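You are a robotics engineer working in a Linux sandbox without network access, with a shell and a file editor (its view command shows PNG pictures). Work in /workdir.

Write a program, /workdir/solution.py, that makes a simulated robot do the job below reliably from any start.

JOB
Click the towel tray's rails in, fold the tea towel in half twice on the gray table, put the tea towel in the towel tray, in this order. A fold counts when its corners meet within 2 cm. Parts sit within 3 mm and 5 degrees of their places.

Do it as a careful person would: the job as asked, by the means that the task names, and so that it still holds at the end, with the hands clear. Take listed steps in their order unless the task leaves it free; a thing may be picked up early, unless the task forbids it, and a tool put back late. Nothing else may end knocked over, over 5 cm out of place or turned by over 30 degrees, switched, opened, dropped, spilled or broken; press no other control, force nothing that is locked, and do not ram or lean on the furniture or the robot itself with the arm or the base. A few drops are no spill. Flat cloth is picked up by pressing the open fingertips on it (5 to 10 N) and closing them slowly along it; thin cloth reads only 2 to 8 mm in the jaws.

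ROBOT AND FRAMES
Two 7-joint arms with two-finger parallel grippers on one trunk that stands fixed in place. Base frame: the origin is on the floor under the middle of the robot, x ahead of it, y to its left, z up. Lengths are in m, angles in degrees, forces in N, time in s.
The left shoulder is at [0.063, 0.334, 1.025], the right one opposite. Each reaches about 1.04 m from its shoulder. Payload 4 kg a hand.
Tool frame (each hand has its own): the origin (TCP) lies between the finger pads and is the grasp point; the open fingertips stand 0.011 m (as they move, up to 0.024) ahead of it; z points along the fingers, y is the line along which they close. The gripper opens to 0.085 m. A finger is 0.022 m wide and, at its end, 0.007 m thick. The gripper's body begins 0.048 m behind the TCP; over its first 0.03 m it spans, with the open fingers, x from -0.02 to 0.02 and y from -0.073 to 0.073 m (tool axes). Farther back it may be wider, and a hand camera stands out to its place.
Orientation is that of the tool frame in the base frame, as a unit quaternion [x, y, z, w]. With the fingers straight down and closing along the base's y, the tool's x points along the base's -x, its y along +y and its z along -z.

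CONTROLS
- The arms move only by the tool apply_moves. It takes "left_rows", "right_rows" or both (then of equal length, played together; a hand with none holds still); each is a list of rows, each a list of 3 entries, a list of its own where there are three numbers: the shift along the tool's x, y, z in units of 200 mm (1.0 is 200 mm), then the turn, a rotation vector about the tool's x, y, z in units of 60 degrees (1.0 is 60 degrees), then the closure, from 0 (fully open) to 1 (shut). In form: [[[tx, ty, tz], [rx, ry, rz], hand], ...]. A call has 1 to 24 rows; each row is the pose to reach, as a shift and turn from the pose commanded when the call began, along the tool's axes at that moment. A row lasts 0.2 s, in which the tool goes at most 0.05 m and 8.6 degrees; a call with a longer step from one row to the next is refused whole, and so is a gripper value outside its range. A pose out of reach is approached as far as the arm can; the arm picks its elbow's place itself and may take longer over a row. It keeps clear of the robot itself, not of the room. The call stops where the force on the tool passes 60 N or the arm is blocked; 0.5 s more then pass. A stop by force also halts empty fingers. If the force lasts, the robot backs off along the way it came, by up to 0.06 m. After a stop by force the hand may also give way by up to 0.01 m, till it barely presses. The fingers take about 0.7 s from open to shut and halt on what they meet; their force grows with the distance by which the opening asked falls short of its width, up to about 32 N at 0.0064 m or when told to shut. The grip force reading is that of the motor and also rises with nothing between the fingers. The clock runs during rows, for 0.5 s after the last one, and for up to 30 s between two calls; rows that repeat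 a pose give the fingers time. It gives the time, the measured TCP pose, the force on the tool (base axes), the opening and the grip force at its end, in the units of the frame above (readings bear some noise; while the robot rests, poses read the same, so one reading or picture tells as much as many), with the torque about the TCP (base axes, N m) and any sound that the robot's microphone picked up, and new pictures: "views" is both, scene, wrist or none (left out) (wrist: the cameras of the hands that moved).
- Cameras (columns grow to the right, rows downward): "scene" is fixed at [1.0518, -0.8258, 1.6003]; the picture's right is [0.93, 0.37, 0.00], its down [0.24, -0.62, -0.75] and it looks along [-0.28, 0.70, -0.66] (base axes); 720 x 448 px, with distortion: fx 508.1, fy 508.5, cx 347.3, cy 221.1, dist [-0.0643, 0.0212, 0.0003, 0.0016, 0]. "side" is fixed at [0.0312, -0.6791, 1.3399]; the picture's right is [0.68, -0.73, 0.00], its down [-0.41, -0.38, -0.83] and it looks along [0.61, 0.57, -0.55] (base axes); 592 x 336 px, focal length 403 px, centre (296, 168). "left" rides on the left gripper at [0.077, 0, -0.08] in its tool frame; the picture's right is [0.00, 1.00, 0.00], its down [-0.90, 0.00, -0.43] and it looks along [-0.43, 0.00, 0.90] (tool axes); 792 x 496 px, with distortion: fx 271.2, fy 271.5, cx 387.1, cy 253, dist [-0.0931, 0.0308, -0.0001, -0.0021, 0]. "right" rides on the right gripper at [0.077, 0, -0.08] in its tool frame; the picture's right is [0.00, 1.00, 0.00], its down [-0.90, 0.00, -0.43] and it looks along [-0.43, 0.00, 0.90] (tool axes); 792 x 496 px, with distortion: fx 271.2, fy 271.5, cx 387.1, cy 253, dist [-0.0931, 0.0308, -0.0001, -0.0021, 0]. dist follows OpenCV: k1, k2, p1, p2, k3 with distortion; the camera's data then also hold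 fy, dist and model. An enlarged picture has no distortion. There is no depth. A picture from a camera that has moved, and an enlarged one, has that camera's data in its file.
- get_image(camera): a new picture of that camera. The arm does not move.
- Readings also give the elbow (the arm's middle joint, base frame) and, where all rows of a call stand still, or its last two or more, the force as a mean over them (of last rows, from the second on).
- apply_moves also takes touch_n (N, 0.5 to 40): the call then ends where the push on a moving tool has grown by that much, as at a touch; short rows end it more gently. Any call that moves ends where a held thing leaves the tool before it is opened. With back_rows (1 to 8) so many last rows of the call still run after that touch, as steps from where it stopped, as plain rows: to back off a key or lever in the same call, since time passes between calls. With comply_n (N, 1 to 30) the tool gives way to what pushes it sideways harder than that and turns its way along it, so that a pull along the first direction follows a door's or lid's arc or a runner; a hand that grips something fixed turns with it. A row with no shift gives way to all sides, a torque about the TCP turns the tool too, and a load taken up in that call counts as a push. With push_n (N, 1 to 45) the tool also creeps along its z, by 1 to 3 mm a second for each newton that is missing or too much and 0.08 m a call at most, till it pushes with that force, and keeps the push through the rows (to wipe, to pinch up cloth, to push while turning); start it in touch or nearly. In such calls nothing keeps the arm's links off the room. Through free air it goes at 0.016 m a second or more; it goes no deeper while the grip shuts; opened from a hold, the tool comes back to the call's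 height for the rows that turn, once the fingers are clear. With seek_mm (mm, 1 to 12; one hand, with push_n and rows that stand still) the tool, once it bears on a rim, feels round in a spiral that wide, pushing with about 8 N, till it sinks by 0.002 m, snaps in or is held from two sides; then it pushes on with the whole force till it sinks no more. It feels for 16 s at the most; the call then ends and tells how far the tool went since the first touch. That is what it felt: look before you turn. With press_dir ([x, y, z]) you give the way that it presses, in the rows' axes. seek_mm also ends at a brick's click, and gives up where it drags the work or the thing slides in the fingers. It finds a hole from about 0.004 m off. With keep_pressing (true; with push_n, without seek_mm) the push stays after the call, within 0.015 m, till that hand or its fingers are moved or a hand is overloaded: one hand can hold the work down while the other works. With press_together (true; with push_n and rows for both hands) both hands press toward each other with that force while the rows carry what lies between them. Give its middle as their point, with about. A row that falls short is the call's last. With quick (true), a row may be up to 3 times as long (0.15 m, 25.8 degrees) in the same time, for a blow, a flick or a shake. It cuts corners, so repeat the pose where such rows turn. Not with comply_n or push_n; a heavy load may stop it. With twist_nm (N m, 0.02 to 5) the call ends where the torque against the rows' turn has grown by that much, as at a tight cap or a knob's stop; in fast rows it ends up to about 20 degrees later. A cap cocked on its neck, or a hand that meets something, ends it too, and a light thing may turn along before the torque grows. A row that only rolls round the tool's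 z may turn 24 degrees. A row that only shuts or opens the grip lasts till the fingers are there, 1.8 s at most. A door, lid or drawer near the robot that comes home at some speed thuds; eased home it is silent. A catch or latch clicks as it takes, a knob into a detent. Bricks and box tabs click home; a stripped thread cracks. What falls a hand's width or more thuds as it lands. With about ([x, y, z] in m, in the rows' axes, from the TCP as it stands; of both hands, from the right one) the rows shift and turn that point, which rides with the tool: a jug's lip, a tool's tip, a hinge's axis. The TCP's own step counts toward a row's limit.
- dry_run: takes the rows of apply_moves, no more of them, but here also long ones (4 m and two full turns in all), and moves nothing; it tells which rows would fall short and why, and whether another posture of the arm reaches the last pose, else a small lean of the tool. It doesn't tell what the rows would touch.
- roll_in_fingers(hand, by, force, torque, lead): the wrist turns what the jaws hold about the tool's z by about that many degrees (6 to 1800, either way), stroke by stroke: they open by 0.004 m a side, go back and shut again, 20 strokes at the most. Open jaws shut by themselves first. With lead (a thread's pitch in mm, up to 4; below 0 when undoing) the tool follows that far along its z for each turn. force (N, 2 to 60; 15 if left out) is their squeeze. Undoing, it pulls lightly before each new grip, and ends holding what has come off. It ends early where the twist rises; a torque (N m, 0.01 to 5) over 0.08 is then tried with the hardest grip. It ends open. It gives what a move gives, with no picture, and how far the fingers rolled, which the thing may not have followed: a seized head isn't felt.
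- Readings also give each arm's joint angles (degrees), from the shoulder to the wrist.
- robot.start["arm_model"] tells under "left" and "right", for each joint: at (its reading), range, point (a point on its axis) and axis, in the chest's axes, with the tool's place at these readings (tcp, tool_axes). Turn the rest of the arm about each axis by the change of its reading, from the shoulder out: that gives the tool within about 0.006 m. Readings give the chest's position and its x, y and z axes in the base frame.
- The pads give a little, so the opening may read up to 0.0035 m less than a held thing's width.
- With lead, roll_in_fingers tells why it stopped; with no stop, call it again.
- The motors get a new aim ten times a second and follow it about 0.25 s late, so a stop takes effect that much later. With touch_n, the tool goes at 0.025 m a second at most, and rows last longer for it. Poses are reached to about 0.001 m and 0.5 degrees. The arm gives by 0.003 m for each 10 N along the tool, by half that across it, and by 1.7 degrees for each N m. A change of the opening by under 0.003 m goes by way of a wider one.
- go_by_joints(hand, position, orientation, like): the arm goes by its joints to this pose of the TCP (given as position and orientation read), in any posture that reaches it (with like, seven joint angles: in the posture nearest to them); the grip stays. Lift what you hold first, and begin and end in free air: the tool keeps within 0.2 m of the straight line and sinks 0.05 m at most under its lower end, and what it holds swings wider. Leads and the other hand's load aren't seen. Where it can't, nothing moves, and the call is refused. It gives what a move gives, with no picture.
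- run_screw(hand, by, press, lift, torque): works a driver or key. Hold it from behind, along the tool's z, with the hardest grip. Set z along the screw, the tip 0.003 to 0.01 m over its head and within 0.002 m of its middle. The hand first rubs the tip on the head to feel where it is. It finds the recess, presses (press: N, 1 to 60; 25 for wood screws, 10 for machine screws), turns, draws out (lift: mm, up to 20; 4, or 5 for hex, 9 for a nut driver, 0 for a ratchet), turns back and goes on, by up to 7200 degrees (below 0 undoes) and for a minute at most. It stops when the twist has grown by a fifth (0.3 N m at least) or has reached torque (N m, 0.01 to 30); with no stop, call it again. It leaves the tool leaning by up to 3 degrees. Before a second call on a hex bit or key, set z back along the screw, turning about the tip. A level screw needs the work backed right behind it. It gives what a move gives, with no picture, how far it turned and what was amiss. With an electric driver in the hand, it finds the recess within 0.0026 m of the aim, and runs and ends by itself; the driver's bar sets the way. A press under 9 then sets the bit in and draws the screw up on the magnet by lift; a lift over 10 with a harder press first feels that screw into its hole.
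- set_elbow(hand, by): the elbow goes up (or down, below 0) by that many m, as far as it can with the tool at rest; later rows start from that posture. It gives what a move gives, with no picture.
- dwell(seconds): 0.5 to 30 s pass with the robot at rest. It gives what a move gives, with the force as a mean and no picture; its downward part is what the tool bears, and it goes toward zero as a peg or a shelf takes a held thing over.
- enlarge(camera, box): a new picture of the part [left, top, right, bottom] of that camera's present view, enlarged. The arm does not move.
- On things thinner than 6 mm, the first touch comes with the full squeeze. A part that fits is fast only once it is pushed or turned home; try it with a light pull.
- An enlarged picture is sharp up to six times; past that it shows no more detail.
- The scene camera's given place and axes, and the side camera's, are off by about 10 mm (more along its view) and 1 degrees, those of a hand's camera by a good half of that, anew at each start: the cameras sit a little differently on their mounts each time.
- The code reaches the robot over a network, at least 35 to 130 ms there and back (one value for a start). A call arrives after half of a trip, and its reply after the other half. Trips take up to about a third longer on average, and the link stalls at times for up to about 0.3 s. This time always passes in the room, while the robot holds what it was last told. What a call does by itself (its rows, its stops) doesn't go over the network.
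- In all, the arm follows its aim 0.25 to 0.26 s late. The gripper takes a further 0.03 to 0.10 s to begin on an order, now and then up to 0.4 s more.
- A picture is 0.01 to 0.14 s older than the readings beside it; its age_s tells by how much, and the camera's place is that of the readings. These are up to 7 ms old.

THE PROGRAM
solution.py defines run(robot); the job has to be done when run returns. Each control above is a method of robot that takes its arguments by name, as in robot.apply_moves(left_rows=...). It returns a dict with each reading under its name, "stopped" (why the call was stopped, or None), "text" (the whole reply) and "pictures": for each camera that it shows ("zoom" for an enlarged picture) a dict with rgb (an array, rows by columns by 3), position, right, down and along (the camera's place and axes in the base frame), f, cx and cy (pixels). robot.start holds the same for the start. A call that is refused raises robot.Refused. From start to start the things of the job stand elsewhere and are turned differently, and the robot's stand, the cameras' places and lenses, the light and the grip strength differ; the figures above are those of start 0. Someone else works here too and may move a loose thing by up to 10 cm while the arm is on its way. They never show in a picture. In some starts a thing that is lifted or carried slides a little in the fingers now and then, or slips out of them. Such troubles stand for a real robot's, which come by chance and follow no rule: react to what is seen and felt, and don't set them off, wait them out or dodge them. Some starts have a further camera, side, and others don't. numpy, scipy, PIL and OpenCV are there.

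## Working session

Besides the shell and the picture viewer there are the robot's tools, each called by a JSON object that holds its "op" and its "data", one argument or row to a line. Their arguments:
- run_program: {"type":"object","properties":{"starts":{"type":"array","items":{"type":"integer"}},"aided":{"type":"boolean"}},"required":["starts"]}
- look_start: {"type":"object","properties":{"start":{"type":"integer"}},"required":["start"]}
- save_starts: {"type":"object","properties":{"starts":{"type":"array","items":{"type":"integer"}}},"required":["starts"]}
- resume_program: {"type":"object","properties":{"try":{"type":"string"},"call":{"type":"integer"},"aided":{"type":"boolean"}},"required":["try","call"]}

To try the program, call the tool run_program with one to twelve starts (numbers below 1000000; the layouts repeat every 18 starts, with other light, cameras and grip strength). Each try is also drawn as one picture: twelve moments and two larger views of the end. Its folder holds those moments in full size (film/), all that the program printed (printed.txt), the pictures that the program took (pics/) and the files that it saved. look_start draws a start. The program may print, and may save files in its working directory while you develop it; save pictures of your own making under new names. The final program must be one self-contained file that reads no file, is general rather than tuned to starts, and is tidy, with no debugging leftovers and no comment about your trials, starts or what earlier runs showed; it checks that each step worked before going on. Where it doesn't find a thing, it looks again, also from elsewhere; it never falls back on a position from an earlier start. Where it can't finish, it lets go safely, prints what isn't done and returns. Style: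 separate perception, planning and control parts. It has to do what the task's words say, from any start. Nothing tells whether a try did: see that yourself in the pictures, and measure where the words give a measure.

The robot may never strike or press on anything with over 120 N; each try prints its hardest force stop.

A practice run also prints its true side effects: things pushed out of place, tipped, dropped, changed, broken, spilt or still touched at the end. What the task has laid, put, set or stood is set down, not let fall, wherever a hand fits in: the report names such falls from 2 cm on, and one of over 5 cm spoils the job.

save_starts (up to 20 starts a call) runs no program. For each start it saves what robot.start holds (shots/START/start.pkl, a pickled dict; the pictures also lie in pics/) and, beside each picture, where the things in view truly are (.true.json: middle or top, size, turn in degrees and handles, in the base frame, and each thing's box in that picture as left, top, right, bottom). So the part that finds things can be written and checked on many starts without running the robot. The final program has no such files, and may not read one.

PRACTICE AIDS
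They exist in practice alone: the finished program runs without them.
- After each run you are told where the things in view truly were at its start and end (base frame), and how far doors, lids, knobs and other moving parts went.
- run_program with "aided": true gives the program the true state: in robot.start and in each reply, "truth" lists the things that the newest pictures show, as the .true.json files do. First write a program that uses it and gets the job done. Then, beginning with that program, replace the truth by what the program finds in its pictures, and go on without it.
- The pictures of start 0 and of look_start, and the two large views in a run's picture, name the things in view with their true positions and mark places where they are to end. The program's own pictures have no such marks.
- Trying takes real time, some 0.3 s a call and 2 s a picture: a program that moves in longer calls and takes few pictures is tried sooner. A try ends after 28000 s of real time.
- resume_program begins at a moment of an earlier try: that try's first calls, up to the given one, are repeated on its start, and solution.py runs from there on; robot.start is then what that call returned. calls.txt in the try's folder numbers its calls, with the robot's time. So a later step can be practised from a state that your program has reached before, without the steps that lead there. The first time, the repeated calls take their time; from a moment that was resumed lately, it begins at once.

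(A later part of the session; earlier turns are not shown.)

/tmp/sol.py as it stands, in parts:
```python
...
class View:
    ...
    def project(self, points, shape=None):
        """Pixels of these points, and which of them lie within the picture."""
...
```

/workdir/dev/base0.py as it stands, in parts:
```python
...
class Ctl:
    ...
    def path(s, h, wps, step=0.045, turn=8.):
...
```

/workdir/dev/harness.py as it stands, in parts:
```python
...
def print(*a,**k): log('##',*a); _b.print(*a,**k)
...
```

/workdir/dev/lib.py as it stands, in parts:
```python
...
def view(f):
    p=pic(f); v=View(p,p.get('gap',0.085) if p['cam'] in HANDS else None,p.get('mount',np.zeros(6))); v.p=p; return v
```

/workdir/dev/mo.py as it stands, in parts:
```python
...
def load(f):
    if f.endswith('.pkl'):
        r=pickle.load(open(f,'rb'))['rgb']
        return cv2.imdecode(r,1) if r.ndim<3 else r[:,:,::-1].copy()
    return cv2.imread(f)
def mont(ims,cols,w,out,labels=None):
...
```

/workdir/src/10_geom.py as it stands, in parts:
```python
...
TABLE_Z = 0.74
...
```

```bash
cd /workdir && cat src/60_ctl.py src/70_bench.py src/72_rails.py; cat dev/harness.py dev/t_rails.py dev/lib.py
```

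```text
# ---------------------------------------------------------------------------------------------
# Control
# ---------------------------------------------------------------------------------------------

class Trouble(Exception):
    """A step did not work out."""


class Arms:
    """Moves the hands through poses given in the base frame, and reads their senses."""

    ROWS_PER_CALL = 24
    ROW_TURN = 8.0
    RELAXED_JOINTS = [0, 15, 0, 100, 0, 40, 0]

    def __init__(self, robot):
        self.robot = robot
        self.reading = robot.start
        self.aim = {hand: self.pose(hand) for hand in HANDS}
        self.opening = {hand: 0.0 if self.reading[f"{hand}_gripper_force"] > 5 else self.gap(hand) for hand in HANDS}
        self.mount_error = {hand: np.zeros(6) for hand in HANDS}

    def pose(self, hand):
        return Pose(np.array(self.reading[f"{hand}_position"], float),
                    Rotation.from_quat(self.reading[f"{hand}_orientation"]).as_matrix())

    def gap(self, hand):
        return self.reading[f"{hand}_finger_gap"]

    def force(self, hand):
        return np.array(self.reading[f"{hand}_force"], float)

    def heard(self):
        return "heard" in self.reading["text"]

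    def look(self, camera, box=None):
        reply = self.robot.get_image(camera=camera) if box is None else self.robot.enlarge(camera=camera, box=box)
        picture = next(iter(reply["pictures"].values()))
        return View(picture, self.gap(camera), self.mount_error[camera]) if camera in HANDS else View(picture)

    def unwind(self, hand, pose):
        """Go to a pose in the posture that leaves all joints the most room."""
        self.reading = self.robot.go_by_joints(
            hand=hand, position=pose.position.tolist(),
            orientation=Rotation.from_matrix(pose.axes).as_quat().tolist(), like=self.RELAXED_JOINTS)
        self.aim[hand] = self.pose(hand)

    def play(self, tracks, **options):
        """Run (pose, opening) rows for one or both hands. Tells whether they all ran to their end."""
        for first in range(0, len(next(iter(tracks.values()))), self.ROWS_PER_CALL):
            parts = {hand: track[first:first + self.ROWS_PER_CALL] for hand, track in tracks.items()}
            rows = {f"{hand}_rows": [self._row(hand, *step) for step in part] for hand, part in parts.items()}
            self.reading = self.robot.apply_moves(**rows, **options)
            cut_short = bool(self.reading["stopped"]) or "out of reach" in self.reading["text"]
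            for hand, part in parts.items():
                self.aim[hand], self.opening[hand] = part[-1]
                if cut_short or "push_n" in options or "comply_n" in options:
                    self.aim[hand] = self._aim_under_load(hand)
            if cut_short:
                return False
        return True

    def _row(self, hand, pose, opening):
        aim = self.aim[hand]
        return [((pose.position - aim.position) @ aim.axes / 0.2).tolist(), (aim.turn_to(pose) / 60).tolist(),
                float(np.clip(1 - opening / FULL_OPENING, 0, 1))]

    def _aim_under_load(self, hand):
        """The commanded pose, told from the measured one and from how far the arm gives way."""
        pose, force = self.pose(hand), self.force(hand)
        return pose.moved(-pose.axes @ (force @ pose.axes * [1.5e-4, 1.5e-4, 3e-4])) if norm(force) > 2.5 else pose

    def try_move(self, paths, step=0.04, opening=None, rest=0, **options):
        """Lead the hands through their lists of poses in step, and hold still for `rest` rows."""
        tracks = {hand: [] for hand in paths}
        last = {hand: self.aim[hand] for hand in paths}
        for goals in zip(*paths.values()):
            count = max(max(norm(goal.position - last[hand].position) / step,
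                            norm(last[hand].turn_to(goal)) / self.ROW_TURN) for hand, goal in zip(paths, goals))
            count = max(1, int(np.ceil(count)))
            for hand, goal in zip(paths, goals):
                width = self.opening[hand] if opening is None else opening
                tracks[hand] += [(last[hand].toward(goal, (row + 1) / count), width) for row in range(count)]
                last[hand] = goal
        return self.play({hand: track + track[-1:] * rest for hand, track in tracks.items()}, **options)

    def move(self, paths, **options):
        if not self.try_move(paths, **options):
            raise Trouble(self.reading["stopped"] or "a pose was out of reach")

    def place(self, hand, *poses, **options):
        """Move one hand and take out what it misses its last pose by."""
        self.move({hand: poses}, rest=2, **options)
        for _ in range(2):
            self.aim[hand] = self.pose(hand)
            if norm(self.aim[hand].position - poses[-1].position) < 0.0004 \
                    and norm(self.aim[hand].turn_to(poses[-1])) < 0.15:
                break
            self.move({hand: poses[-1:]}, rest=1)

    def grip(self, hands, opening, rows=1, rest=0, **options):
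        """Take the fingers to this opening, spread over so many rows."""
        return self.play({hand: [(self.aim[hand], width) for width in
                                 [*np.linspace(self.opening[hand], opening, rows + 1)[1:], *[opening] * rest]]
                          for hand in hands}, **options)

    def press(self, hand, force, rows, **options):
        """Push straight down with this force."""
        down = (-UP @ self.aim[hand].axes).tolist()
        return self.play({hand: [(self.aim[hand], self.opening[hand])] * rows}, push_n=force, press_dir=down, **options)


# ---------------------------------------------------------------------------------------------
# The job
# ---------------------------------------------------------------------------------------------

class Bench:
    """Takes the cameras round the table and keeps what they found."""

    FREE_HEIGHT = TABLE_Z + 0.11

    def __init__(self, arms):
        self.arms = arms
        self.table = None
        self.tray = None
        self.rails = []
        self.cloth = np.zeros(MAP.xy.shape[:2], bool)

    def travel(self, goals, opening=None, rest=0):
        """Take empty hands to their goals, over everything on the table."""
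        paths = {}
        for hand, goal in goals.items():
            start = self.arms.aim[hand]
            ends = [drawn_in(hand, pose.raised(max(0, self.FREE_HEIGHT - pose.position[2]))) for pose in (start, goal)]
            paths[hand] = [*swing(hand, *ends), goal]
        self.arms.move(paths, step=0.045, opening=opening, rest=rest)

    def park(self, *hands):
        goals = {hand: parking_pose(hand) for hand in hands
                 if norm(self.arms.aim[hand].position - parking_pose(hand).position) > 0.02}
        if goals:
            self.travel(goals)

    def view_from(self, hand, pose):
        self.travel({hand: pose}, opening=FULL_OPENING, rest=3)
        return self.arms.look(hand)

    def prepare(self):
        """Find the tray, and learn from it how the hands' cameras sit."""
        for hand in HANDS:
            self.arms.unwind(hand, Pose(np.array([0.58, 0.25 if hand == "left" else -0.33, 1.04]), hand_axes(0, 25)))
        for _ in range(3):
            if self._calibrate():
                return
        raise Trouble("the tray could not be measured")

    def _calibrate(self):
        self.park("left")
        self.locate_tray(afresh=True)
        stations = {"right": [((-0.01, 0.14), 0), ((0, 0.12), 90), ((-0.02, 0), 0), ((0, -0.1), -90), ((-0.01, -0.14), 0)],
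                    "left": [((-0.02, 0.3), 0), ((-0.02, 0.08), -80), ((-0.03, 0.1), 0)]}
        for hand, offsets in stations.items():
            views = [self.view_from(hand, viewing_pose(hand, self.tray.xy + offset, 0.265, yaw=yaw))
                     for offset, yaw in offsets]
            error, tray, misfit = find_mount_error(views, self.tray, tray_known=hand == "left")
            if misfit > 0.0012 or norm(error[:3]) > 0.025:
                return False
            self.arms.mount_error[hand] = error
            if hand == "right":
                self.tray = tray
                self.park(hand)
        return True

    def locate_tray(self, afresh=False):
        """Measure the tray from above; look for it from elsewhere if it is not where it was."""
        for attempt in range(5):
            if attempt or afresh:
                sight = self.arms.look("scene") if attempt < 2 else \
                    self.view_from("right", viewing_pose("right", np.array([0.66, 0.2 * attempt - 0.85]), 0.42))
                self.tray = find_tray(sight) or self.tray
            if self.tray is not None:
                view = self.view_from("right", viewing_pose("right", self.tray.xy - [0.02, 0], 0.27))
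                rough = find_tray(view)
                if rough is not None:
                    centred = norm(rough.xy - self.tray.xy) < 0.04
                    self.tray, quality = fit_outline([view], [view.outline(view.light_wood)], rough, tray_solid, 0.03)
                    if centred and (quality > 0.6 or afresh):
                        return view
        raise Trouble("the tray was not found")

    def survey(self):
        """Look over the whole table for the rails and the towel."""
        self.park("left")
        views = [self.locate_tray()]
        views.append(self.view_from("right", viewing_pose("right", np.array([0.68, self.tray.xy[1] + 0.2]), 0.33)))
        self.park("right")
        views += [self.view_from("left", viewing_pose("left", np.array([0.68, y]), 0.33, self.table))
                  for y in (0.0, 0.2, 0.37)]
        self.rails = find_rails(views, self.table.back if self.table else 0.93)
        self.table = self.table or find_table(views, self.rails + [self.tray])
        self.cloth = ndimage.binary_fill_holes(ndimage.binary_closing(
            MAP.carve(views, [ndimage.maximum_filter(view.greenness, 9) > 0.5 for view in views], [0.01]), iterations=4))

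    def heights(self, without=None):
        """How high things stand on the map."""
        heights = np.where(self.cloth, 0.06, 0.0)
        for box in tray_solid(self.tray) + [rail for rail in self.rails if rail is not without]:
            heights = np.maximum(heights, box.top * (box.distance(MAP.xy) < 0))
        return heights


class TrayAssembly:
    """Clicks the four rails into the tray. The right hand fits them; the left one fetches those out of its reach."""

    ATTEMPTS = 12

    def __init__(self, bench):
        self.bench, self.arms = bench, bench.arms
        self.fitted = set()
        self.held = None

    def run(self):
        self.bench.survey()
        home = self.bench.tray.xy
        for _ in range(self.ATTEMPTS):
            try:
                for index in range(4):
                    if index not in self.fitted:
                        self._fit(index)
                self._slide_tray(home)
                self._check_seats(self.bench.locate_tray())
                return
            except Trouble as trouble:
                print(f"Rails: {trouble}; looking again.")
                self.let_go()
                self.bench.survey()
        raise Trouble(f"only {len(self.fitted)} of the 4 rails are in")

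    def let_go(self):
        """Put a rail that is still in a hand back where it was taken, and lift the hands."""
        if self.held and self._holds(*self.held):
            grip, rail = self.held
            try:
                self._set_down(grip, rail, grip.pose(replace(rail, yaw=grip.yaw)))
            except Trouble:
                self._lower_and_open(grip, self.arms.aim[grip.hand].position[2] - TABLE_Z - TIP)
        self.held = None
        for hand in HANDS:
            if self.arms.opening[hand] == 0:
                self.arms.grip([hand], self.arms.gap(hand) + 0.016)
        self.bench.park(*HANDS)

    def _check_seats(self, view):
        lost = {index for index in self.fitted if not shows_rail(view, seats(self.bench.tray)[index])}
        self.fitted -= lost
        if lost:
            raise Trouble("a rail is no longer in its slot")

    def _loose_rails(self):
        taken = [seats(self.bench.tray)[index] for index in self.fitted]
        return [rail for rail in self.bench.rails if all(overlap(rail, seat) < 0.5 for seat in taken)]

    def _grips(self, hand, rail, **options):
        neighbours = [other for other in self.bench.rails if other is not rail]
        return rail_grips(hand, rail, neighbours, self.bench.table, **options)

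    def _fitting_grip(self, rail, seat):
        """A grip of the right hand that can take the rail straight to its seat, if there is one."""
        grips = self._grips("right", rail, shifts=[0]) if stands(rail) else []
        return next((grip for grip in grips if abs(grip.lean) <= 20 and not grip.roll
                     and grip.poses_at(seat, self.bench.table)), None)

    def _fit(self, index):
        bench = self.bench
        bench.park("left")
        self._check_seats(bench.locate_tray())
        if self.fitted:
            self._slide_tray(bench.tray.xy + shift_into_reach(seats(bench.tray)[index]))
        seat = seats(bench.tray)[index]
        fitting = [rail for rail in self._loose_rails() if rail.length == seat.length]
        if not fitting:
            raise Trouble("a rail was not found")
        rail = min(fitting, key=lambda rail: rail.xy[1])
        if self._fitting_grip(rail, seat) is None:
            rail = self._fetch(rail)
        bench.park("left")
        bench.locate_tray()
        seat = seats(bench.tray)[index]
        rail = self._inspect("right", rail)
        grip = self._fitting_grip(rail, seat)
        if grip is None:
            raise Trouble("the rail stands out of reach")
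        self._pick(grip, rail)
        self._click_in(grip, rail, seat)
        self.fitted.add(index)

    def _inspect(self, hand, rail):
        """Measure a rail from close above, just before taking it."""
        bench = self.bench
        for _ in range(3):
            grips = self._grips(hand, rail)
            yaw = grips[0].yaw if grips else 0.0
            view = bench.view_from(hand, viewing_pose(hand, rail.xy, 0.05 + 0.75 * rail.length, bench.table, yaw))
            fitted, quality = fit_outline([view], [view.outline(view.dark_wood)], rail, lambda box: [box], 0.009)
            if shows_rail(view, fitted) and quality > 0.6:
                bench.rails = [fitted if other is rail else other for other in bench.rails]
                return fitted
            raise Trouble("the rail is not where it was seen")

    def _holds(self, grip, rail):
        return abs(self.arms.gap(grip.hand) - 2 * rail.half[1]) < 0.005

    def _pick(self, grip, rail):
        arms, hand, pose = self.arms, grip.hand, grip.pick_pose(rail)
        arms.grip([hand], grip.opening)
        self.bench.travel({hand: pose.raised(0.04)})
        arms.place(hand, pose.raised(0.028))
        if not arms.try_move({hand: [pose]}, step=0.005, touch_n=4):
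            arms.move({hand: [pose.raised(0.06)]})
            raise Trouble("the fingers met something on the way down to a rail")
        arms.place(hand, pose)
        arms.grip([hand], 0.0, rows=5)
        self.held = grip, rail
        if not self._holds(grip, rail):
            raise Trouble("the fingers missed the rail")
        self.bench.rails = [other for other in self.bench.rails if other is not rail]

    def _carry(self, grip, rail, goal, hover):
        """Carry the held rail, as low as the things on the way allow, to just over its goal."""
        hand, start = grip.hand, self.arms.aim[grip.hand]
        level = grip.pose(replace(rail, foot=carrying_lift(start, goal, rail.length, self.bench.heights()))).position[2]
        lifted, over = (drawn_in(hand, pose.raised(max(level - pose.position[2], hover))) for pose in (start, goal))
        clear = lifted.moved([0, min(0, self.bench.table.wall - 0.18 - lifted.position[1]), 0])
        self.arms.move({hand: [lifted, *swing(hand, drawn_in(hand, clear), over)]}, step=0.035)
        if not self._holds(grip, rail):
            raise Trouble("the rail slipped out of the fingers")
        self.arms.place(hand, goal.raised(hover), step=0.02)

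    def _set_down(self, grip, rail, goal):
        self._carry(grip, rail, goal, 0.025)
        self._lower_and_open(grip, 0.032)

    def _lower_and_open(self, grip, depth):
        arms, hand = self.arms, grip.hand
        arms.try_move({hand: [arms.aim[hand].raised(-depth)]}, step=0.004, touch_n=4)
        self._open_and_rise(grip)

    def _open_and_rise(self, grip):
        self.arms.grip([grip.hand], max(grip.opening, 0.03), rows=4)
        self.held = None
        self.arms.move({grip.hand: [self.arms.aim[grip.hand].raised(0.045)]}, step=0.025)

    def _fetch(self, rail):
        """Stand a rail where the right hand can take it squarely."""
        bench = self.bench
        hand = next((hand for hand in sorted(HANDS, key=lambda hand: norm(rail.xy - SHOULDER[hand][:2]))
                     if self._grips(hand, rail)), None)
        if hand is None:
            raise Trouble("no hand can get at a rail")
        bench.park(other_hand(hand))
        rail = self._inspect(hand, rail)
        places = resting_places(rail.length, bench.heights(without=rail) > 0, bench.table, rail.xy)
        for grip, place in itertools.product(self._grips(hand, rail)[:20], places):
            for goal in grip.poses_at(place, bench.table):
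                self._pick(grip, rail)
                self._set_down(grip, rail, goal)
                bench.rails.append(place)
                return place
        raise Trouble("there is no free place to stand a rail")

    def _click_in(self, grip, rail, seat):
        arms, hand = self.arms, grip.hand
        goal = grip.poses_at(seat, self.bench.table)[0]
        self._carry(grip, rail, goal, 0.016)
        arms.try_move({hand: [goal]}, step=0.002, touch_n=3)
        clicked = arms.heard()
        log('touch', (arms.pose(hand).position-goal.position)*1000)
        if not clicked:
            arms.press(hand, 16, rows=6, seek_mm=4)
            clicked = arms.heard()
        log('pressed', (arms.pose(hand).position-goal.position)*1000)
        if not (clicked and self._holds(grip, rail)):
            raise Trouble("the rail did not click in")
        arms.move({hand: [arms.pose(hand)]})
        self._open_and_rise(grip)
        self.bench.rails.append(seat)

    def _slide_tray(self, xy):
        """Slide the tray over the table by its nearest rail, and press that rail home once more."""
        arms, bench = self.arms, self.bench
        shift = xy - bench.tray.xy
        if norm(shift) < 0.005:
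            return
        handle = min((seats(bench.tray)[index] for index in self.fitted), key=lambda seat: seat.xy[0])
        grip = rail_grips("right", handle, [], bench.table)[0]
        loose = self._loose_rails()
        self._pick(grip, handle)
        self.held = None
        arms.try_move({"right": [arms.aim["right"].moved(np.append(shift, 0))]}, step=0.005, touch_n=12)
        arms.press("right", 14, rows=4)
        arms.move({"right": [arms.pose("right")]})
        self._open_and_rise(grip)
        bench.tray = replace(bench.tray, xy=xy)
        bench.rails = loose + [seats(bench.tray)[index] for index in self.fitted]



import time as _time, json as _json, builtins as _b
_LOG=open('log.txt','w',buffering=1); _T0=_time.time()
np.set_printoptions(precision=4,suppress=True,linewidth=200)
def log(*a): _b.print(*a,file=_LOG)
def print(*a,**k): log('##',*a); _b.print(*a,**k)
class Spy:
    def __init__(s,r): s._r=r; s.start=r.start; s.Refused=r.Refused; s.n=0; s.truth=r.start.get('truth'); s.npic=0
    def __getattr__(s,name):
        def call(**kw):
            try: rep=getattr(s._r,name)(**kw)
            except s._r.Refused as e: s.n+=1; log(s.n,name,'REFUSED',e); raise
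            s.n+=1
            if name in('get_image','enlarge'):
                import pickle
                p=dict(next(iter(rep['pictures'].values()))); p['cam']=kw['camera']; p['truth']=rep.get('truth')
                p['rgb']=cv2.imencode('.jpg',p['rgb'][:,:,::-1],[1,97,cv2.IMWRITE_JPEG_SAMPLING_FACTOR,cv2.IMWRITE_JPEG_SAMPLING_FACTOR_444])[1]
                p['mount']=_ARMS[0].mount_error.get(kw['camera'],np.zeros(6)) if _ARMS else np.zeros(6)
                if _ARMS and kw['camera'] in HANDS: p['gap']=_ARMS[0].gap(kw['camera']); q=_ARMS[0].pose(kw['camera']); p['tool']=(q.position,q.axes)
                pickle.dump(p,open(f"p{s.n:03d}_{kw['camera']}.pkl",'wb'))
                t=''
                if rep.get('truth'):
                    s.truth=rep['truth']
                    for x in s.truth:
                        if x['name']=='tea towel': t=f"towel {x['own_corners']} open {x['lies_open']} top {x['top_z']} "+str({k:v for k,v in x.items() if k not in ('name','centre','corners','own_corners','lies_open','top_z')} or '')
                if t==getattr(s,'_t',None): t=''
                else: s._t=t
                log(s.n,name,kw['camera'],t)
            elif 'time' in rep:
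                hs=[h for h in HANDS if h+'_rows' in kw or kw.get('hand')==h]
                o={k:v for k,v in kw.items() if not k.endswith('rows') and k not in('press_dir','position','orientation','like','hand')}
                ex=[l[:150] for l in rep['text'].split('\n') if not l.startswith(('left_','right_','chest','time','left joints','right joints','stops so'))]
                log(s.n,f"t={rep['time']:.0f}/{_time.time()-_T0:.0f}",o or '',' | '.join(f"{h[0].upper()} {rep[h+'_position']} F{rep[h+'_force']} g{rep[h+'_finger_gap']} J{[int(j) for j in rep[h+'_joint angles']]}".replace(', ',',') for h in hs),ex or '')
            return rep
        if name.startswith('_'): raise AttributeError(name)
        return call
_ARMS=[]
_ai=Arms.__init__
def _ai2(s,r): _ai(s,r); _ARMS[:]=[s]
Arms.__init__=_ai2
def run(robot):
    robot=Spy(robot); a=Arms(robot); b=Bench(a)
    b.prepare(); log(a.mount_error)
    TrayAssembly(b).run()
    b.park(*HANDS)
    import pickle; pickle.dump((a.mount_error,(b.table.front,b.table.left),(b.tray.xy,b.tray.yaw)),open('state.pkl','wb'))
import sys,pickle,glob,os,time,importlib
src=''.join(open(f).read() for f in sorted(glob.glob('/workdir/src/*.py')))
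open('/tmp/sol.py','w').write(src); sys.path[:0]=['/tmp','/workdir/dev']
from sol import *
import sol, mo
np.set_printoptions(precision=3,suppress=True,linewidth=200)
def pic(f):
    p=pickle.load(open(f,'rb'))
    if p['rgb'].ndim<3: p['rgb']=cv2.imdecode(p['rgb'],1)[:,:,::-1].copy()
    return p
def view(f):
    p=pic(f); v=View(p,p.get('gap',0.085) if p['cam'] in HANDS else None,p.get('mount',np.zeros(6))); v.p=p; return v
```

```bash
cd /workdir && grep -n "##\|stop\|block\|left the" runs/010_start3/log.txt | cut -c1-330 | head -40; echo; grep -n "##" runs/010_start4/log.txt | cut -c1-200|head -5; ls runs/010_start3 | head -50
```

```text
58:57 t=113/128 {'touch_n': 3} R [0.5603,-0.4512,0.7927] F[0.0,0.3,-0.5] g0.0121 J[3,46,28,91,-27,49,-54] ["stopped in row 8 (right hand): the force on the tool changed by as much as was asked; the commanded pose now lies on the row's line, as far along as t"]
60:58 t=116/132 {'push_n': 16, 'seek_mm': 4} R [0.5603,-0.4513,0.7873] F[-0.4,0.4,-0.8] g0.0121 J[2,47,28,91,-27,48,-53] ['the right tool went since the first touch: [-0.0003, -0.0008, -0.0025]', 'heard: snap', 'stopped in row 6 (right hand): it sank and bears again, or is held from two sides; the commanded pose is now the measu
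99:96 t=179/209 {'touch_n': 4} L [0.591,0.1201,0.7772] F[0.2,-0.4,-0.4] g0.0118 J[11,53,-18,77,18,52,55] ["stopped in row 9 (left hand): the force on the tool changed by as much as was asked; the commanded pose now lies on the row's line, as far along as th"]
122:119 t=223/264 {'touch_n': 3} R [0.7529,-0.4505,0.7927] F[0.6,0.2,1.0] g0.012 J[-8,70,6,32,-6,78,101] ["stopped in row 9 (right hand): the force on the tool changed by as much as was asked; the commanded pose now lies on the row's line, as far along as t"]
124:120 t=229/274 {'push_n': 16, 'seek_mm': 4} R [0.7478,-0.4524,0.7867] F[1.7,-0.3,-0.3] g0.012 J[-9,69,5,34,-5,76,102] ['the right tool went since the first touch: [-0.0054, -0.0021, -0.0062]', 'heard: snap', 'stopped in row 6 (right hand): it sank and bears again, or is held from two sides; the commanded pose is now the measu
144:139 t=258/306  L [0.6206,0.1885,0.8039] F[-1.0,-0.6,-1.0] g0.0 J[21,50,14,75,-13,56,-67] ['stopped in row 12 (left hand): the held thing left the tool; the commanded pose is now the measured one']
145:## Rails: stopped in row 12 (left hand): the held thing left the tool; the commanded pose is now the measured one; looking again.
175:169 t=308/363  L [0.6086,0.1666,0.8015] F[-0.1,-1.3,-0.9] g0.0001 J[20,49,7,77,-6,53,-85] ['stopped in row 9 (left hand): the held thing left the tool; the commanded pose is now the measured one']
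176:## Rails: stopped in row 9 (left hand): the held thing left the tool; the commanded pose is now the measured one; looking again.
229:## Rails: the fingers missed the rail; looking again.
281:## Rails: the fingers missed the rail; looking again.
333:## Rails: the fingers missed the rail; looking again.
363:353 t=619/761  L [0.5921,0.1205,0.8028] F[-0.5,-0.3,0.2] g0.0 J[2,55,-37,76,34,59,44] ['stopped in row 6 (left hand): the held thing left the tool; the commanded pose is now the measured one']
364:## Rails: stopped in row 6 (left hand): the held thing left the tool; the commanded pose is now the measured one; looking again.
382:371 t=654/799  L [0.5774,0.1985,0.936] F[0.7,0.2,0.2] g0.085 J[-21,38,-46,87,19,54,44] ['the left upper arm leant on something, up to 44 N', 'hardest press of base, trunk or arm so far: 35 N', 'stopped in row 12 (left hand): the arm was blocked (upper arm on something outside); the commanded pose is now the measured one']
383:## Rails: stopped in row 12 (left hand): the arm was blocked (upper arm on something outside); the commanded pose is now the measured one; looking again.
400:388 t=685/839  L [0.5683,0.2197,0.9614] F[0.0,-0.2,-0.1] g0.085 J[-24,33,-48,91,21,52,31] ['the left upper arm leant on something, up to 60 N', 'hardest press of base, trunk or arm so far: 58 N', 'stopped in row 11 (left hand): the arm was blocked; the commanded pose is now the measured one']
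401:## Rails: stopped in row 11 (left hand): the arm was blocked; the commanded pose is now the measured one; looking again.
412:399 t=705/866  L [0.6316,0.3604,0.9693] F[0.4,-0.1,1.4] g0.085 J[-25,31,-34,87,23,49,-14] ['the left upper arm leant on something, up to 42 N', 'hardest press of base, trunk or arm so far: 58 N', 'stopped in row 7 (left hand): the arm was blocked (upper arm on something outside); the commanded pose is now the measured one']

82:## Rails: no hand can get at a rail; looking again.
98:## Rails: no hand can get at a rail; looking again.
114:## Rails: no hand can get at a rail; looking again.
130:## Rails: no hand can get at a rail; looking again.
146:## Rails: no hand can get at a rail; looking again.
calls.txt
film
film.png
log.txt
p004_scene.pkl
p006_right.pkl
p008_right.pkl
p010_right.pkl
p012_right.pkl
p014_right.pkl
p016_right.pkl
p019_left.pkl
p021_left.pkl
p023_left.pkl
p026_right.pkl
p028_right.pkl
p031_left.pkl
p033_left.pkl
p035_left.pkl
p038_right.pkl
p040_right.pkl
p042_right.pkl
p063_right.pkl
p081_left.pkl
p101_right.pkl
p103_right.pkl
p125_right.pkl
p128_left.pkl
p143_right.pkl
p145_right.pkl
p148_left.pkl
p150_left.pkl
p152_left.pkl
p155_right.pkl
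p158_left.pkl
p173_right.pkl
p175_right.pkl
p178_left.pkl
p180_left.pkl
p182_left.pkl
p185_right.pkl
p188_left.pkl
p208_right.pkl
p210_right.pkl
p225_right.pkl
p227_right.pkl
p230_left.pkl
p232_left.pkl
p234_left.pkl
p237_right.pkl
```

```bash
cd /workdir && sed -n '126,145p;160,176p;195,229p' runs/010_start3/log.txt | cut -c1-200
```

```text
121 t=229/275  R [0.7478,-0.4524,0.7867] F[0.4,0.4,0.5] g0.012 J[-9,69,5,34,-5,76,102] 
122 t=231/277  R [0.7477,-0.4524,0.7866] F[-0.5,-0.6,0.3] g0.0341 J[-9,69,5,34,-5,76,102] 
123 t=232/277  R [0.7489,-0.4538,0.8312] F[0.8,0.5,-0.2] g0.0341 J[-9,67,5,30,-5,82,101] 
124 t=236/281  R [0.5337,-0.4515,0.9101] F[-0.4,0.6,-0.5] g0.0849 J[-1,23,21,109,-26,34,41] 
125 get_image right 
126 t=238/284  R [0.5195,-0.4488,1.0511] F[0.8,0.5,-0.2] g0.0849 J[1,7,24,103,-16,47,31] 
127 t=242/287  L [0.6326,0.3343,0.9018] F[-0.2,0.4,0.2] g0.0855 J[5,32,5,93,3,36,-18] 
128 get_image left 
129 t=244/291  L [0.6326,0.3343,0.9019] F[-0.3,0.7,-0.6] g0.0343 J[5,32,5,93,3,36,-18] 
130 t=245/292  L [0.6808,0.3462,0.8213] F[0.3,0.1,0.5] g0.0343 J[0,53,1,63,-1,63,-11] 
131 t=246/293  L [0.6798,0.3463,0.8084] F[-0.1,0.3,-0.4] g0.0343 J[0,54,1,64,-1,61,-11] 
132 t=248/294  L [0.6795,0.3486,0.8063] F[-0.3,0.5,0.1] g0.0343 J[0,54,1,64,-1,61,-11] 
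133 t=248/295  L [0.6789,0.347,0.8058] F[-0.6,0.3,-0.1] g0.0343 J[0,55,1,63,-1,61,-11] 
134 t=250/296 {'touch_n': 4} L [0.6783,0.3475,0.7774] F[0.6,0.8,-0.3] g0.0343 J[0,57,1,64,-1,58,-11] 
135 t=251/297  L [0.6786,0.3475,0.7778] F[-0.8,0.4,-0.7] g0.0343 J[0,57,1,64,-1,58,-11] 
136 t=252/298  L [0.6795,0.3475,0.7778] F[-0.7,-0.3,0.6] g0.0343 J[-1,56,1,65,-1,57,-11] 
137 t=253/299  L [0.6784,0.3484,0.7787] F[0.2,0.4,-0.1] g0.0343 J[-1,57,1,64,-1,58,-10] 
138 t=256/301  L [0.6784,0.3483,0.7785] F[0.0,0.6,0.1] g0.0121 J[-1,57,1,64,-1,58,-10] 
139 t=258/306  L [0.6206,0.1885,0.8039] F[-1.0,-0.6,-1.0] g0.0 J[21,50,14,75,-13,56,-67] ['stopped in row 12 (left hand): the held thing left the tool; the commanded pose is now the measured one']
## Rails: stopped in row 12 (left hand): the held thing left the tool; the commanded pose is now the measured one; looking again.
154 t=286/338  R [0.5308,-0.4498,0.9115] F[-0.6,-0.6,0.0] g0.0849 J[1,23,26,110,-29,35,43] 
155 get_image right 
156 t=288/341  R [0.5207,-0.4487,1.0505] F[-0.4,0.7,-0.9] g0.0849 J[6,7,30,103,-18,47,32] 
157 t=292/343  L [0.6105,0.2457,0.9001] F[0.2,0.4,0.3] g0.0854 J[20,33,6,91,14,44,-60] 
158 get_image left 
159 t=294/347  L [0.6106,0.2457,0.9001] F[-0.7,0.3,0.1] g0.0566 J[20,33,6,91,14,44,-60] 
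160 t=296/350  L [0.6495,0.2729,0.8046] F[-0.6,-0.1,-0.2] g0.0566 J[4,51,-2,71,2,57,-42] 
161 t=297/351  L [0.6493,0.2743,0.7929] F[-0.8,-0.3,0.5] g0.0566 J[4,52,-2,72,2,55,-42] 
162 t=298/351  L [0.6475,0.2728,0.7944] F[0.4,0.4,0.4] g0.0566 J[4,52,-2,72,2,55,-42] 
163 t=299/352  L [0.6484,0.2728,0.7927] F[0.0,-0.5,-0.2] g0.0566 J[4,52,-2,72,2,55,-43] 
164 t=300/354 {'touch_n': 4} L [0.6484,0.2735,0.7652] F[0.3,0.5,-0.4] g0.0566 J[4,54,-1,73,2,52,-43] 
165 t=302/355  L [0.6484,0.2734,0.7656] F[0.7,-0.5,-0.2] g0.0566 J[4,54,-1,73,2,52,-43] 
166 t=302/356  L [0.6473,0.2723,0.7644] F[0.4,0.3,0.1] g0.0566 J[4,54,-2,73,2,52,-42] 
167 t=304/357  L [0.6489,0.2738,0.766] F[-0.7,0.9,-0.2] g0.0566 J[4,54,-2,73,2,52,-42] 
168 t=306/359  L [0.6487,0.2738,0.766] F[-0.8,-0.5,0.3] g0.0341 J[4,54,-2,73,2,52,-42] 
169 t=308/363  L [0.6086,0.1666,0.8015] F[-0.1,-1.3,-0.9] g0.0001 J[20,49,7,77,-6,53,-85] ['stopped in row 9 (left hand): the held thing left the tool; the commanded pose is now the measured one']
## Rails: stopped in row 9 (left hand): the held thing left the tool; the commanded pose is now the measured one; looking again.
188 get_image left 
189 t=344/412  L [0.6089,0.2191,0.8992] F[0.4,-0.5,0.7] g0.056 J[22,35,4,87,18,49,-73] 
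190 t=346/415  L [0.6434,0.254,0.805] F[0.1,0.8,0.4] g0.056 J[4,51,-4,73,4,55,-53] 
191 t=347/416  L [0.6431,0.2537,0.7937] F[0.2,0.0,0.0] g0.056 J[5,51,-4,73,4,54,-53] 
192 t=348/417  L [0.644,0.2504,0.7925] F[1.2,0.4,-0.1] g0.056 J[5,52,-4,72,4,55,-54] 
193 t=349/419  L [0.6437,0.2515,0.7941] F[-0.3,-1.1,0.4] g0.056 J[5,52,-4,72,4,55,-53] 
194 t=351/421 {'touch_n': 4} L [0.6434,0.2515,0.7666] F[-0.9,-0.6,0.3] g0.056 J[5,54,-4,73,4,52,-54] 
195 t=352/422  L [0.6434,0.2514,0.7668] F[0.7,0.9,-1.1] g0.056 J[5,54,-4,73,4,52,-54] 
196 t=353/423  L [0.6437,0.2515,0.7657] F[0.7,0.2,0.2] g0.056 J[5,54,-4,73,4,52,-54] 
197 t=354/424  L [0.6429,0.2503,0.765] F[-0.9,0.4,-0.1] g0.056 J[5,54,-4,74,4,51,-53] 
198 t=356/427  L [0.6429,0.2504,0.7652] F[-0.3,-0.2,0.1] g0.0341 J[5,54,-4,74,4,51,-53] 
199 t=359/432  L [0.5911,0.1207,0.8021] F[0.6,0.6,-1.4] g0.0341 J[25,49,7,77,-6,53,-106] 
200 t=360/434  L [0.5909,0.1206,0.8016] F[0.0,0.2,-0.8] g0.0341 J[25,49,7,77,-6,53,-106] 
201 t=361/435  L [0.591,0.1199,0.8038] F[0.1,0.4,-2.0] g0.0341 J[25,49,7,77,-7,53,-106] 
202 t=362/437  L [0.5908,0.1193,0.8023] F[-0.4,0.7,0.1] g0.0341 J[25,49,7,77,-6,53,-106] 
203 t=364/440 {'touch_n': 4} L [0.5898,0.1194,0.7703] F[-0.5,0.4,-0.9] g0.0341 J[25,52,7,78,-7,49,-106] 
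204 t=366/442  L [0.59,0.1193,0.7707] F[-0.6,0.4,-0.3] g0.0559 J[25,51,7,78,-7,49,-106] 
205 t=367/444  L [0.5899,0.1182,0.8151] F[0.5,0.0,-0.4] g0.0559 J[26,48,8,77,-7,55,-106] 
206 t=370/448  L [0.5191,0.3289,1.0512] F[0.4,1.0,0.2] g0.0559 J[-14,5,-15,105,2,44,-2] 
207 t=372/450  R [0.5318,-0.4518,0.9116] F[1.0,-0.4,-0.5] g0.0849 J[4,23,30,109,-32,36,46] 
208 get_image right 
209 t=378/457  R [0.5564,0.1402,0.9101] F[0.1,0.2,0.1] g0.0849 J[63,66,62,33,-42,92,-124] 
210 get_image right 
211 t=379/461  R [0.5566,0.1403,0.91] F[0.6,0.3,1.6] g0.0339 J[63,66,63,34,-41,91,-124] 
212 t=385/467  R [0.5902,0.1331,0.8515] F[-0.4,0.1,-1.1] g0.0339 J[48,68,36,27,-32,88,49] 
213 t=386/468  R [0.5919,0.1333,0.8179] F[0.6,0.2,-0.6] g0.0339 J[47,71,34,28,-32,85,57] 
214 t=387/469  R [0.5915,0.1327,0.8058] F[-0.1,0.5,-1.0] g0.0339 J[48,71,33,29,-32,83,57] 
215 t=388/471  R [0.5904,0.1329,0.8061] F[-0.2,-0.9,-0.5] g0.0339 J[48,70,33,31,-31,82,58] 
216 t=389/472  R [0.5895,0.132,0.8054] F[-0.3,-0.1,0.4] g0.0339 J[48,70,33,32,-32,81,58] 
217 t=390/474 {'touch_n': 4} R [0.589,0.1326,0.7772] F[0.5,0.7,0.0] g0.0339 J[49,72,33,34,-32,78,58] 
218 t=392/476  R [0.5893,0.1329,0.7777] F[0.3,0.1,0.6] g0.0339 J[49,72,33,34,-32,78,58] 
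219 t=393/476  R [0.5904,0.1317,0.7777] F[-0.3,1.0,-0.1] g0.0339 J[48,72,33,34,-32,78,58] 
220 t=394/477  R [0.5889,0.1328,0.7777] F[-0.6,-0.3,-0.2] g0.0339 J[49,72,33,34,-31,78,59] 
221 t=396/480  R [0.5898,0.1325,0.7777] F[1.2,-0.3,-0.1] g0.0001 J[48,72,32,33,-31,79,58] 
## Rails: the fingers missed the rail; looking again.
```

View /workdir/runs/010_start3/film.png

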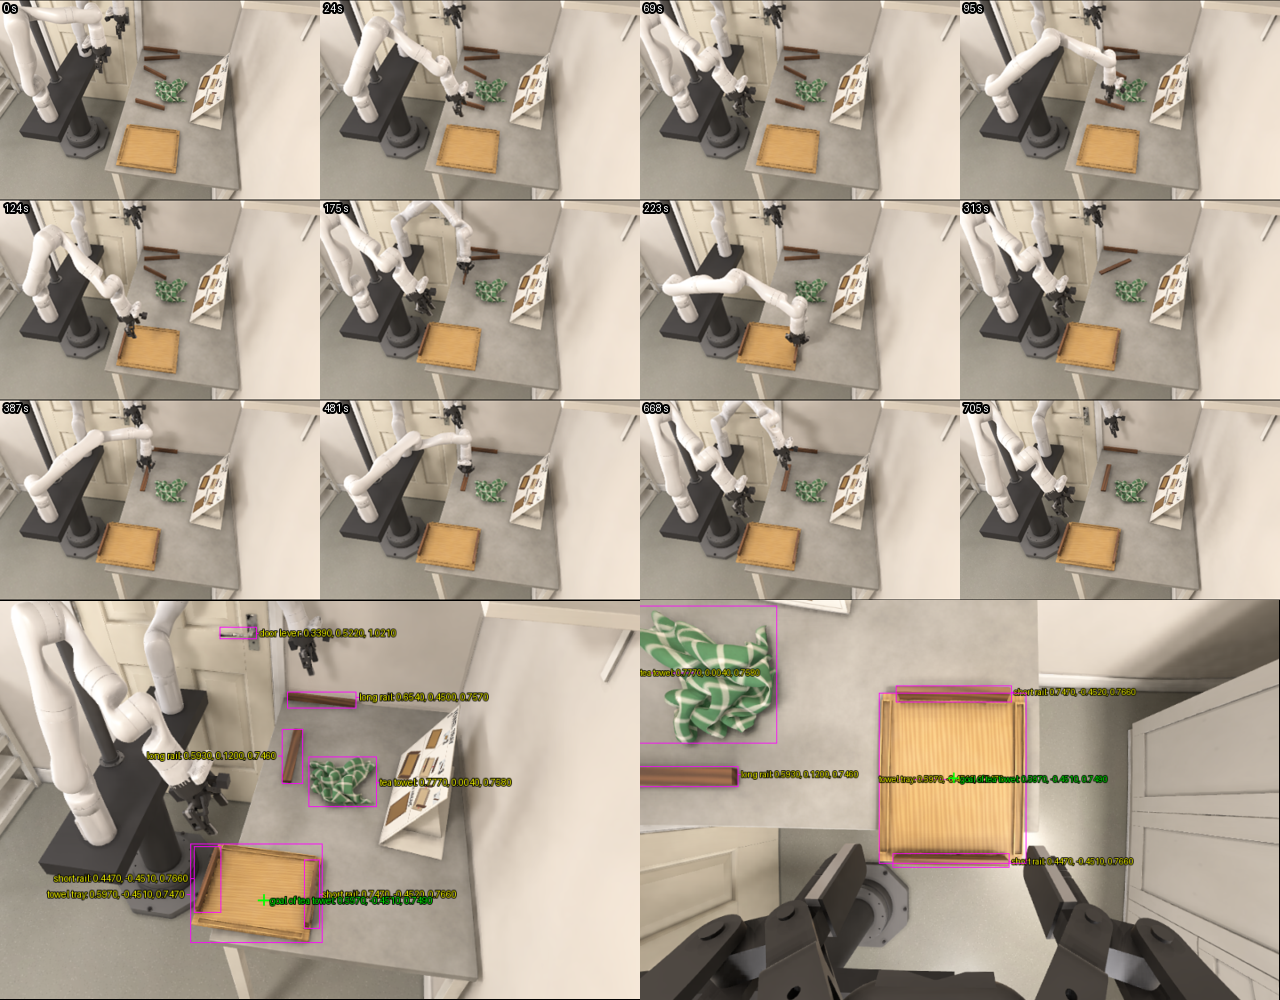

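View /workdir/runs/007_start6/film.png

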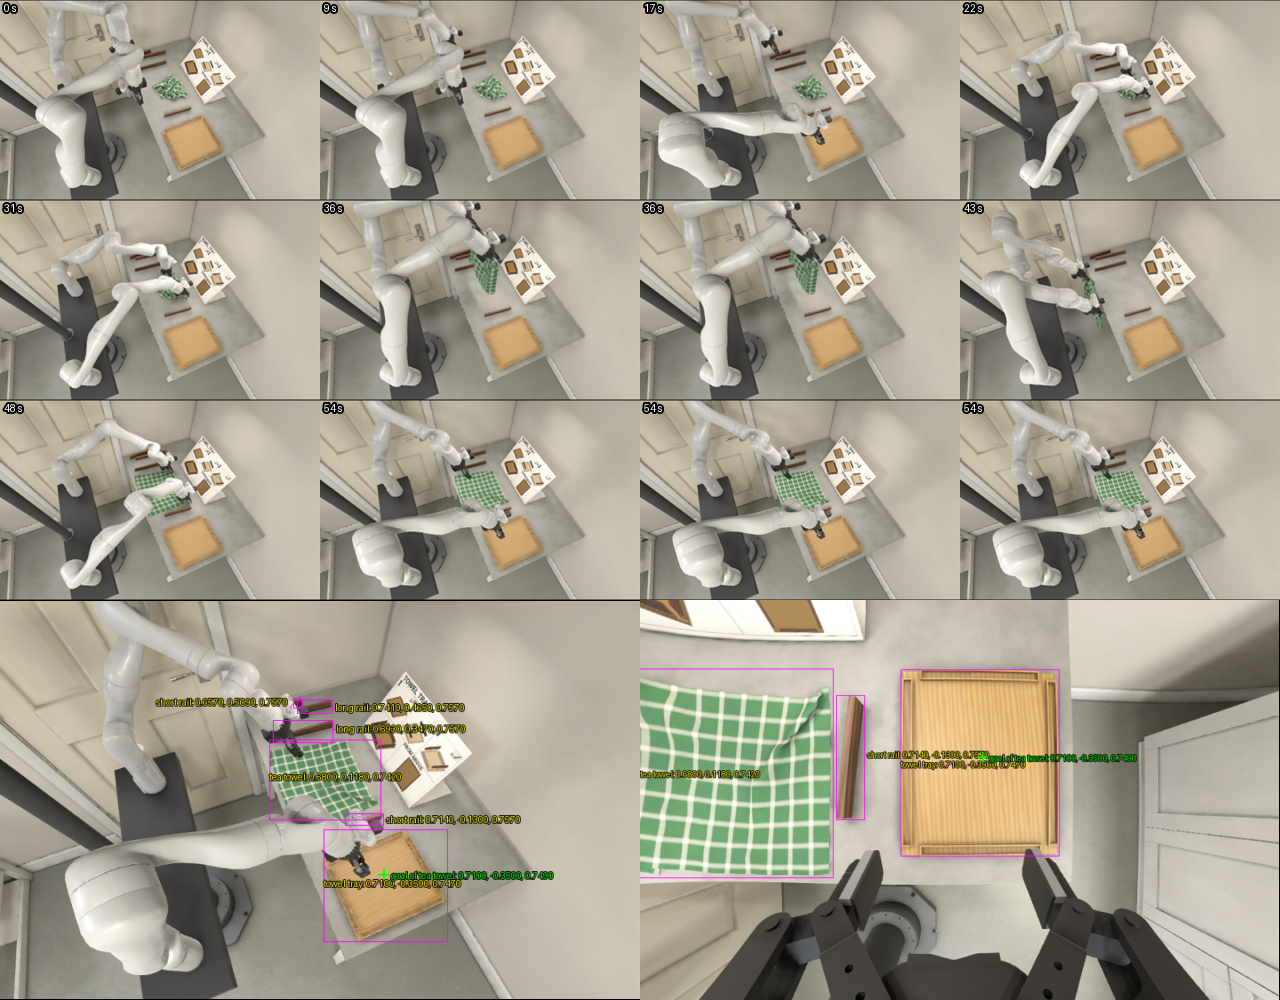

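```bash
cd /workdir && cat dev/mo.py; ls runs/007_start6 runs/010_start0 | tr '\n' ' '; python - <<'E'
import json,glob
for s in range(18):
    f=glob.glob(f'shots/{s}/pics/*scene*.true.json')[0]
    d=json.load(open(f)); d=d if isinstance(d,list) else d.get('things',d)
    for x in d:
        if x['name']=='tea towel': print(s,x['own_corners'],x['lies_open'])
print(x if x['name']=='tea towel' else [y for y in d if y['name']=='tea towel'])
E
```

```text
import sys,cv2,numpy as np,pickle
def load(f):
    if f.endswith('.pkl'):
        r=pickle.load(open(f,'rb'))['rgb']
        return cv2.imdecode(r,1) if r.ndim<3 else r[:,:,::-1].copy()
    return cv2.imread(f)
def mont(ims,cols,w,out,labels=None):
    rs=[]
    for i,im in enumerate(ims):
        im=cv2.resize(im,(w,int(im.shape[0]*w/im.shape[1])),interpolation=cv2.INTER_AREA if w<im.shape[1] else cv2.INTER_CUBIC)
        if labels: cv2.putText(im,labels[i],(5,16),0,0.5,(0,0,255),1,cv2.LINE_AA)
        rs.append(im)
    h=max(r.shape[0] for r in rs)
    rs=[np.pad(r,((0,h-r.shape[0]),(0,0),(0,0))) for r in rs]
    while len(rs)%cols: rs.append(np.zeros_like(rs[0]))
    cv2.imwrite(out,np.vstack([np.hstack(rs[i:i+cols]) for i in range(0,len(rs),cols)]))
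if __name__=='__main__':
    fs=sys.argv[3:]
    mont([load(f) for f in fs],int(sys.argv[1]),int(sys.argv[2]),'/workdir/v/m.png',[f.split('/')[-1] for f in fs])
runs/007_start6: calls.txt film film.png pics printed.txt s01_side.pkl s02_side.pkl s03_left.pkl s04_scene.pkl s05_left.pkl solution.py  runs/010_start0: calls.txt film film.png log.txt p004_scene.pkl p006_right.pkl p008_right.pkl p010_right.pkl p012_right.pkl p014_right.pkl p016_right.pkl p019_left.pkl p021_left.pkl p023_left.pkl p026_right.pkl p028_right.pkl p031_left.pkl p033_left.pkl p035_left.pkl p038_right.pkl p040_right.pkl p042_right.pkl p063_right.pkl p081_left.pkl p101_right.pkl p103_right.pkl p124_right.pkl p127_left.pkl p147_right.pkl p149_right.pkl p171_right.pkl p174_left.pkl p194_right.pkl p196_right.pkl p233_right.pkl pics printed.txt solution.py state.pkl 0 [[0.686, 0.204, 0.741], [0.706, 0.049, 0.741], [0.901, 0.025, 0.742], [0.873, 0.233, 0.742]] 0.23
1 [[0.686, 0.104, 0.741], [0.706, -0.051, 0.741], [0.901, -0.075, 0.742], [0.873, 0.133, 0.742]] 0.23
2 [[0.686, 0.104, 0.741], [0.706, -0.051, 0.741], [0.901, -0.075, 0.742], [0.873, 0.133, 0.742]] 0.23
3 [[0.686, 0.104, 0.741], [0.706, -0.051, 0.741], [0.901, -0.075, 0.742], [0.873, 0.133, 0.742]] 0.23
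4 [[0.686, 0.204, 0.741], [0.706, 0.049, 0.741], [0.901, 0.025, 0.742], [0.873, 0.233, 0.742]] 0.23
5 [[0.686, 0.204, 0.741], [0.706, 0.049, 0.741], [0.901, 0.025, 0.742], [0.873, 0.233, 0.742]] 0.23
6 [[0.638, 0.166, 0.741], [0.664, 0.018, 0.741], [0.866, -0.026, 0.741], [0.804, 0.213, 0.741]] 0.24
7 [[0.643, 0.146, 0.741], [0.667, -0.015, 0.741], [0.865, -0.029, 0.741], [0.807, 0.194, 0.741]] 0.25
8 [[0.686, 0.104, 0.741], [0.706, -0.051, 0.741], [0.901, -0.075, 0.742], [0.873, 0.133, 0.742]] 0.23
9 [[0.686, 0.104, 0.741], [0.706, -0.051, 0.741], [0.901, -0.075, 0.742], [0.873, 0.133, 0.742]] 0.23
10 [[0.686, 0.204, 0.741], [0.706, 0.049, 0.741], [0.901, 0.025, 0.742], [0.873, 0.233, 0.742]] 0.23
11 [[0.686, 0.104, 0.741], [0.706, -0.051, 0.741], [0.901, -0.075, 0.742], [0.873, 0.133, 0.742]] 0.23
12 [[0.686, 0.154, 0.741], [0.706, -0.001, 0.741], [0.901, -0.025, 0.742], [0.873, 0.183, 0.742]] 0.23
13 [[0.686, 0.204, 0.741], [0.706, 0.049, 0.741], [0.901, 0.025, 0.742], [0.873, 0.233, 0.742]] 0.23
14 [[0.686, 0.204, 0.741], [0.706, 0.049, 0.741], [0.901, 0.025, 0.742], [0.873, 0.233, 0.742]] 0.23
15 [[0.691, 0.141, 0.741], [0.729, -0.023, 0.741], [0.914, -0.037, 0.741], [0.843, 0.186, 0.741]] 0.24
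16 [[0.686, 0.204, 0.741], [0.706, 0.049, 0.741], [0.901, 0.025, 0.742], [0.873, 0.233, 0.742]] 0.23
17 [[0.686, 0.204, 0.741], [0.706, 0.049, 0.741], [0.901, 0.025, 0.742], [0.873, 0.233, 0.742]] 0.23
[{'name': 'tea towel', 'centre': [0.777, 0.104, 0.758], 'corners': [[0.746, 0.0, 0.765], [0.901, 0.025, 0.742], [0.873, 0.233, 0.742], [0.666, 0.186, 0.751]], 'top_z': 0.801, 'own_corners': [[0.686, 0.204, 0.741], [0.706, 0.049, 0.741], [0.901, 0.025, 0.742], [0.873, 0.233, 0.742]], 'lies_open': 0.23, 'box': [334, 184, 415, 238]}]
```

```bash
cd /workdir && cat >> dev/lib.py <<'E'

def truth_towel(v):
    for x in v.p.get('truth') or []:
        if x['name']=='tea towel': return x
def ortho(v,x0=0.45,x1=0.97,y0=-0.3,y1=0.42,cell=0.001,h=0.002,mark=True):
    X,Y=np.meshgrid(np.arange(x1,x0,-cell),np.arange(y1,y0,-cell),indexing='ij')
    px,seen=v.project(np.dstack([X,Y,np.full_like(X,TABLE_Z+h)]))
    im=cv2.remap(v.p['rgb'][:,:,::-1],px,None,cv2.INTER_CUBIC)*seen[...,None].astype(np.uint8)
    im=np.ascontiguousarray(im)
    t=truth_towel(v)
    if t and mark:
        for i,c in enumerate(t['own_corners']):
            c=np.array(c); c=v.origin+(c-v.origin)*(TABLE_Z+h-v.origin[2])/(c[2]-v.origin[2])
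            p=(int(round((y1-c[1])/cell)),int(round((x1-c[0])/cell))); cv2.circle(im,p,4,(0,0,255),1,cv2.LINE_AA); cv2.putText(im,str(i),(p[0]+5+8*(i%2),p[1]-5+10*(i//2)),0,0.4,(255,0,0),1,cv2.LINE_AA)
    return im
E
python - <<'E'
import sys; sys.path.insert(0,'/workdir/dev')
from lib import *
ims=[]
for f,yc in (('runs/010_start0/p031_left.pkl',.12),('runs/010_start0/p033_left.pkl',.12),('runs/010_start6/p031_left.pkl',.1),('runs/010_start6/p033_left.pkl',.1)):
    v=view(f); ims.append(ortho(v,0.6,0.95,yc-0.19,yc+0.19,0.0007))
mo.mont(ims,2,540,'v/m.png')
E
```

```text
(no output)
```

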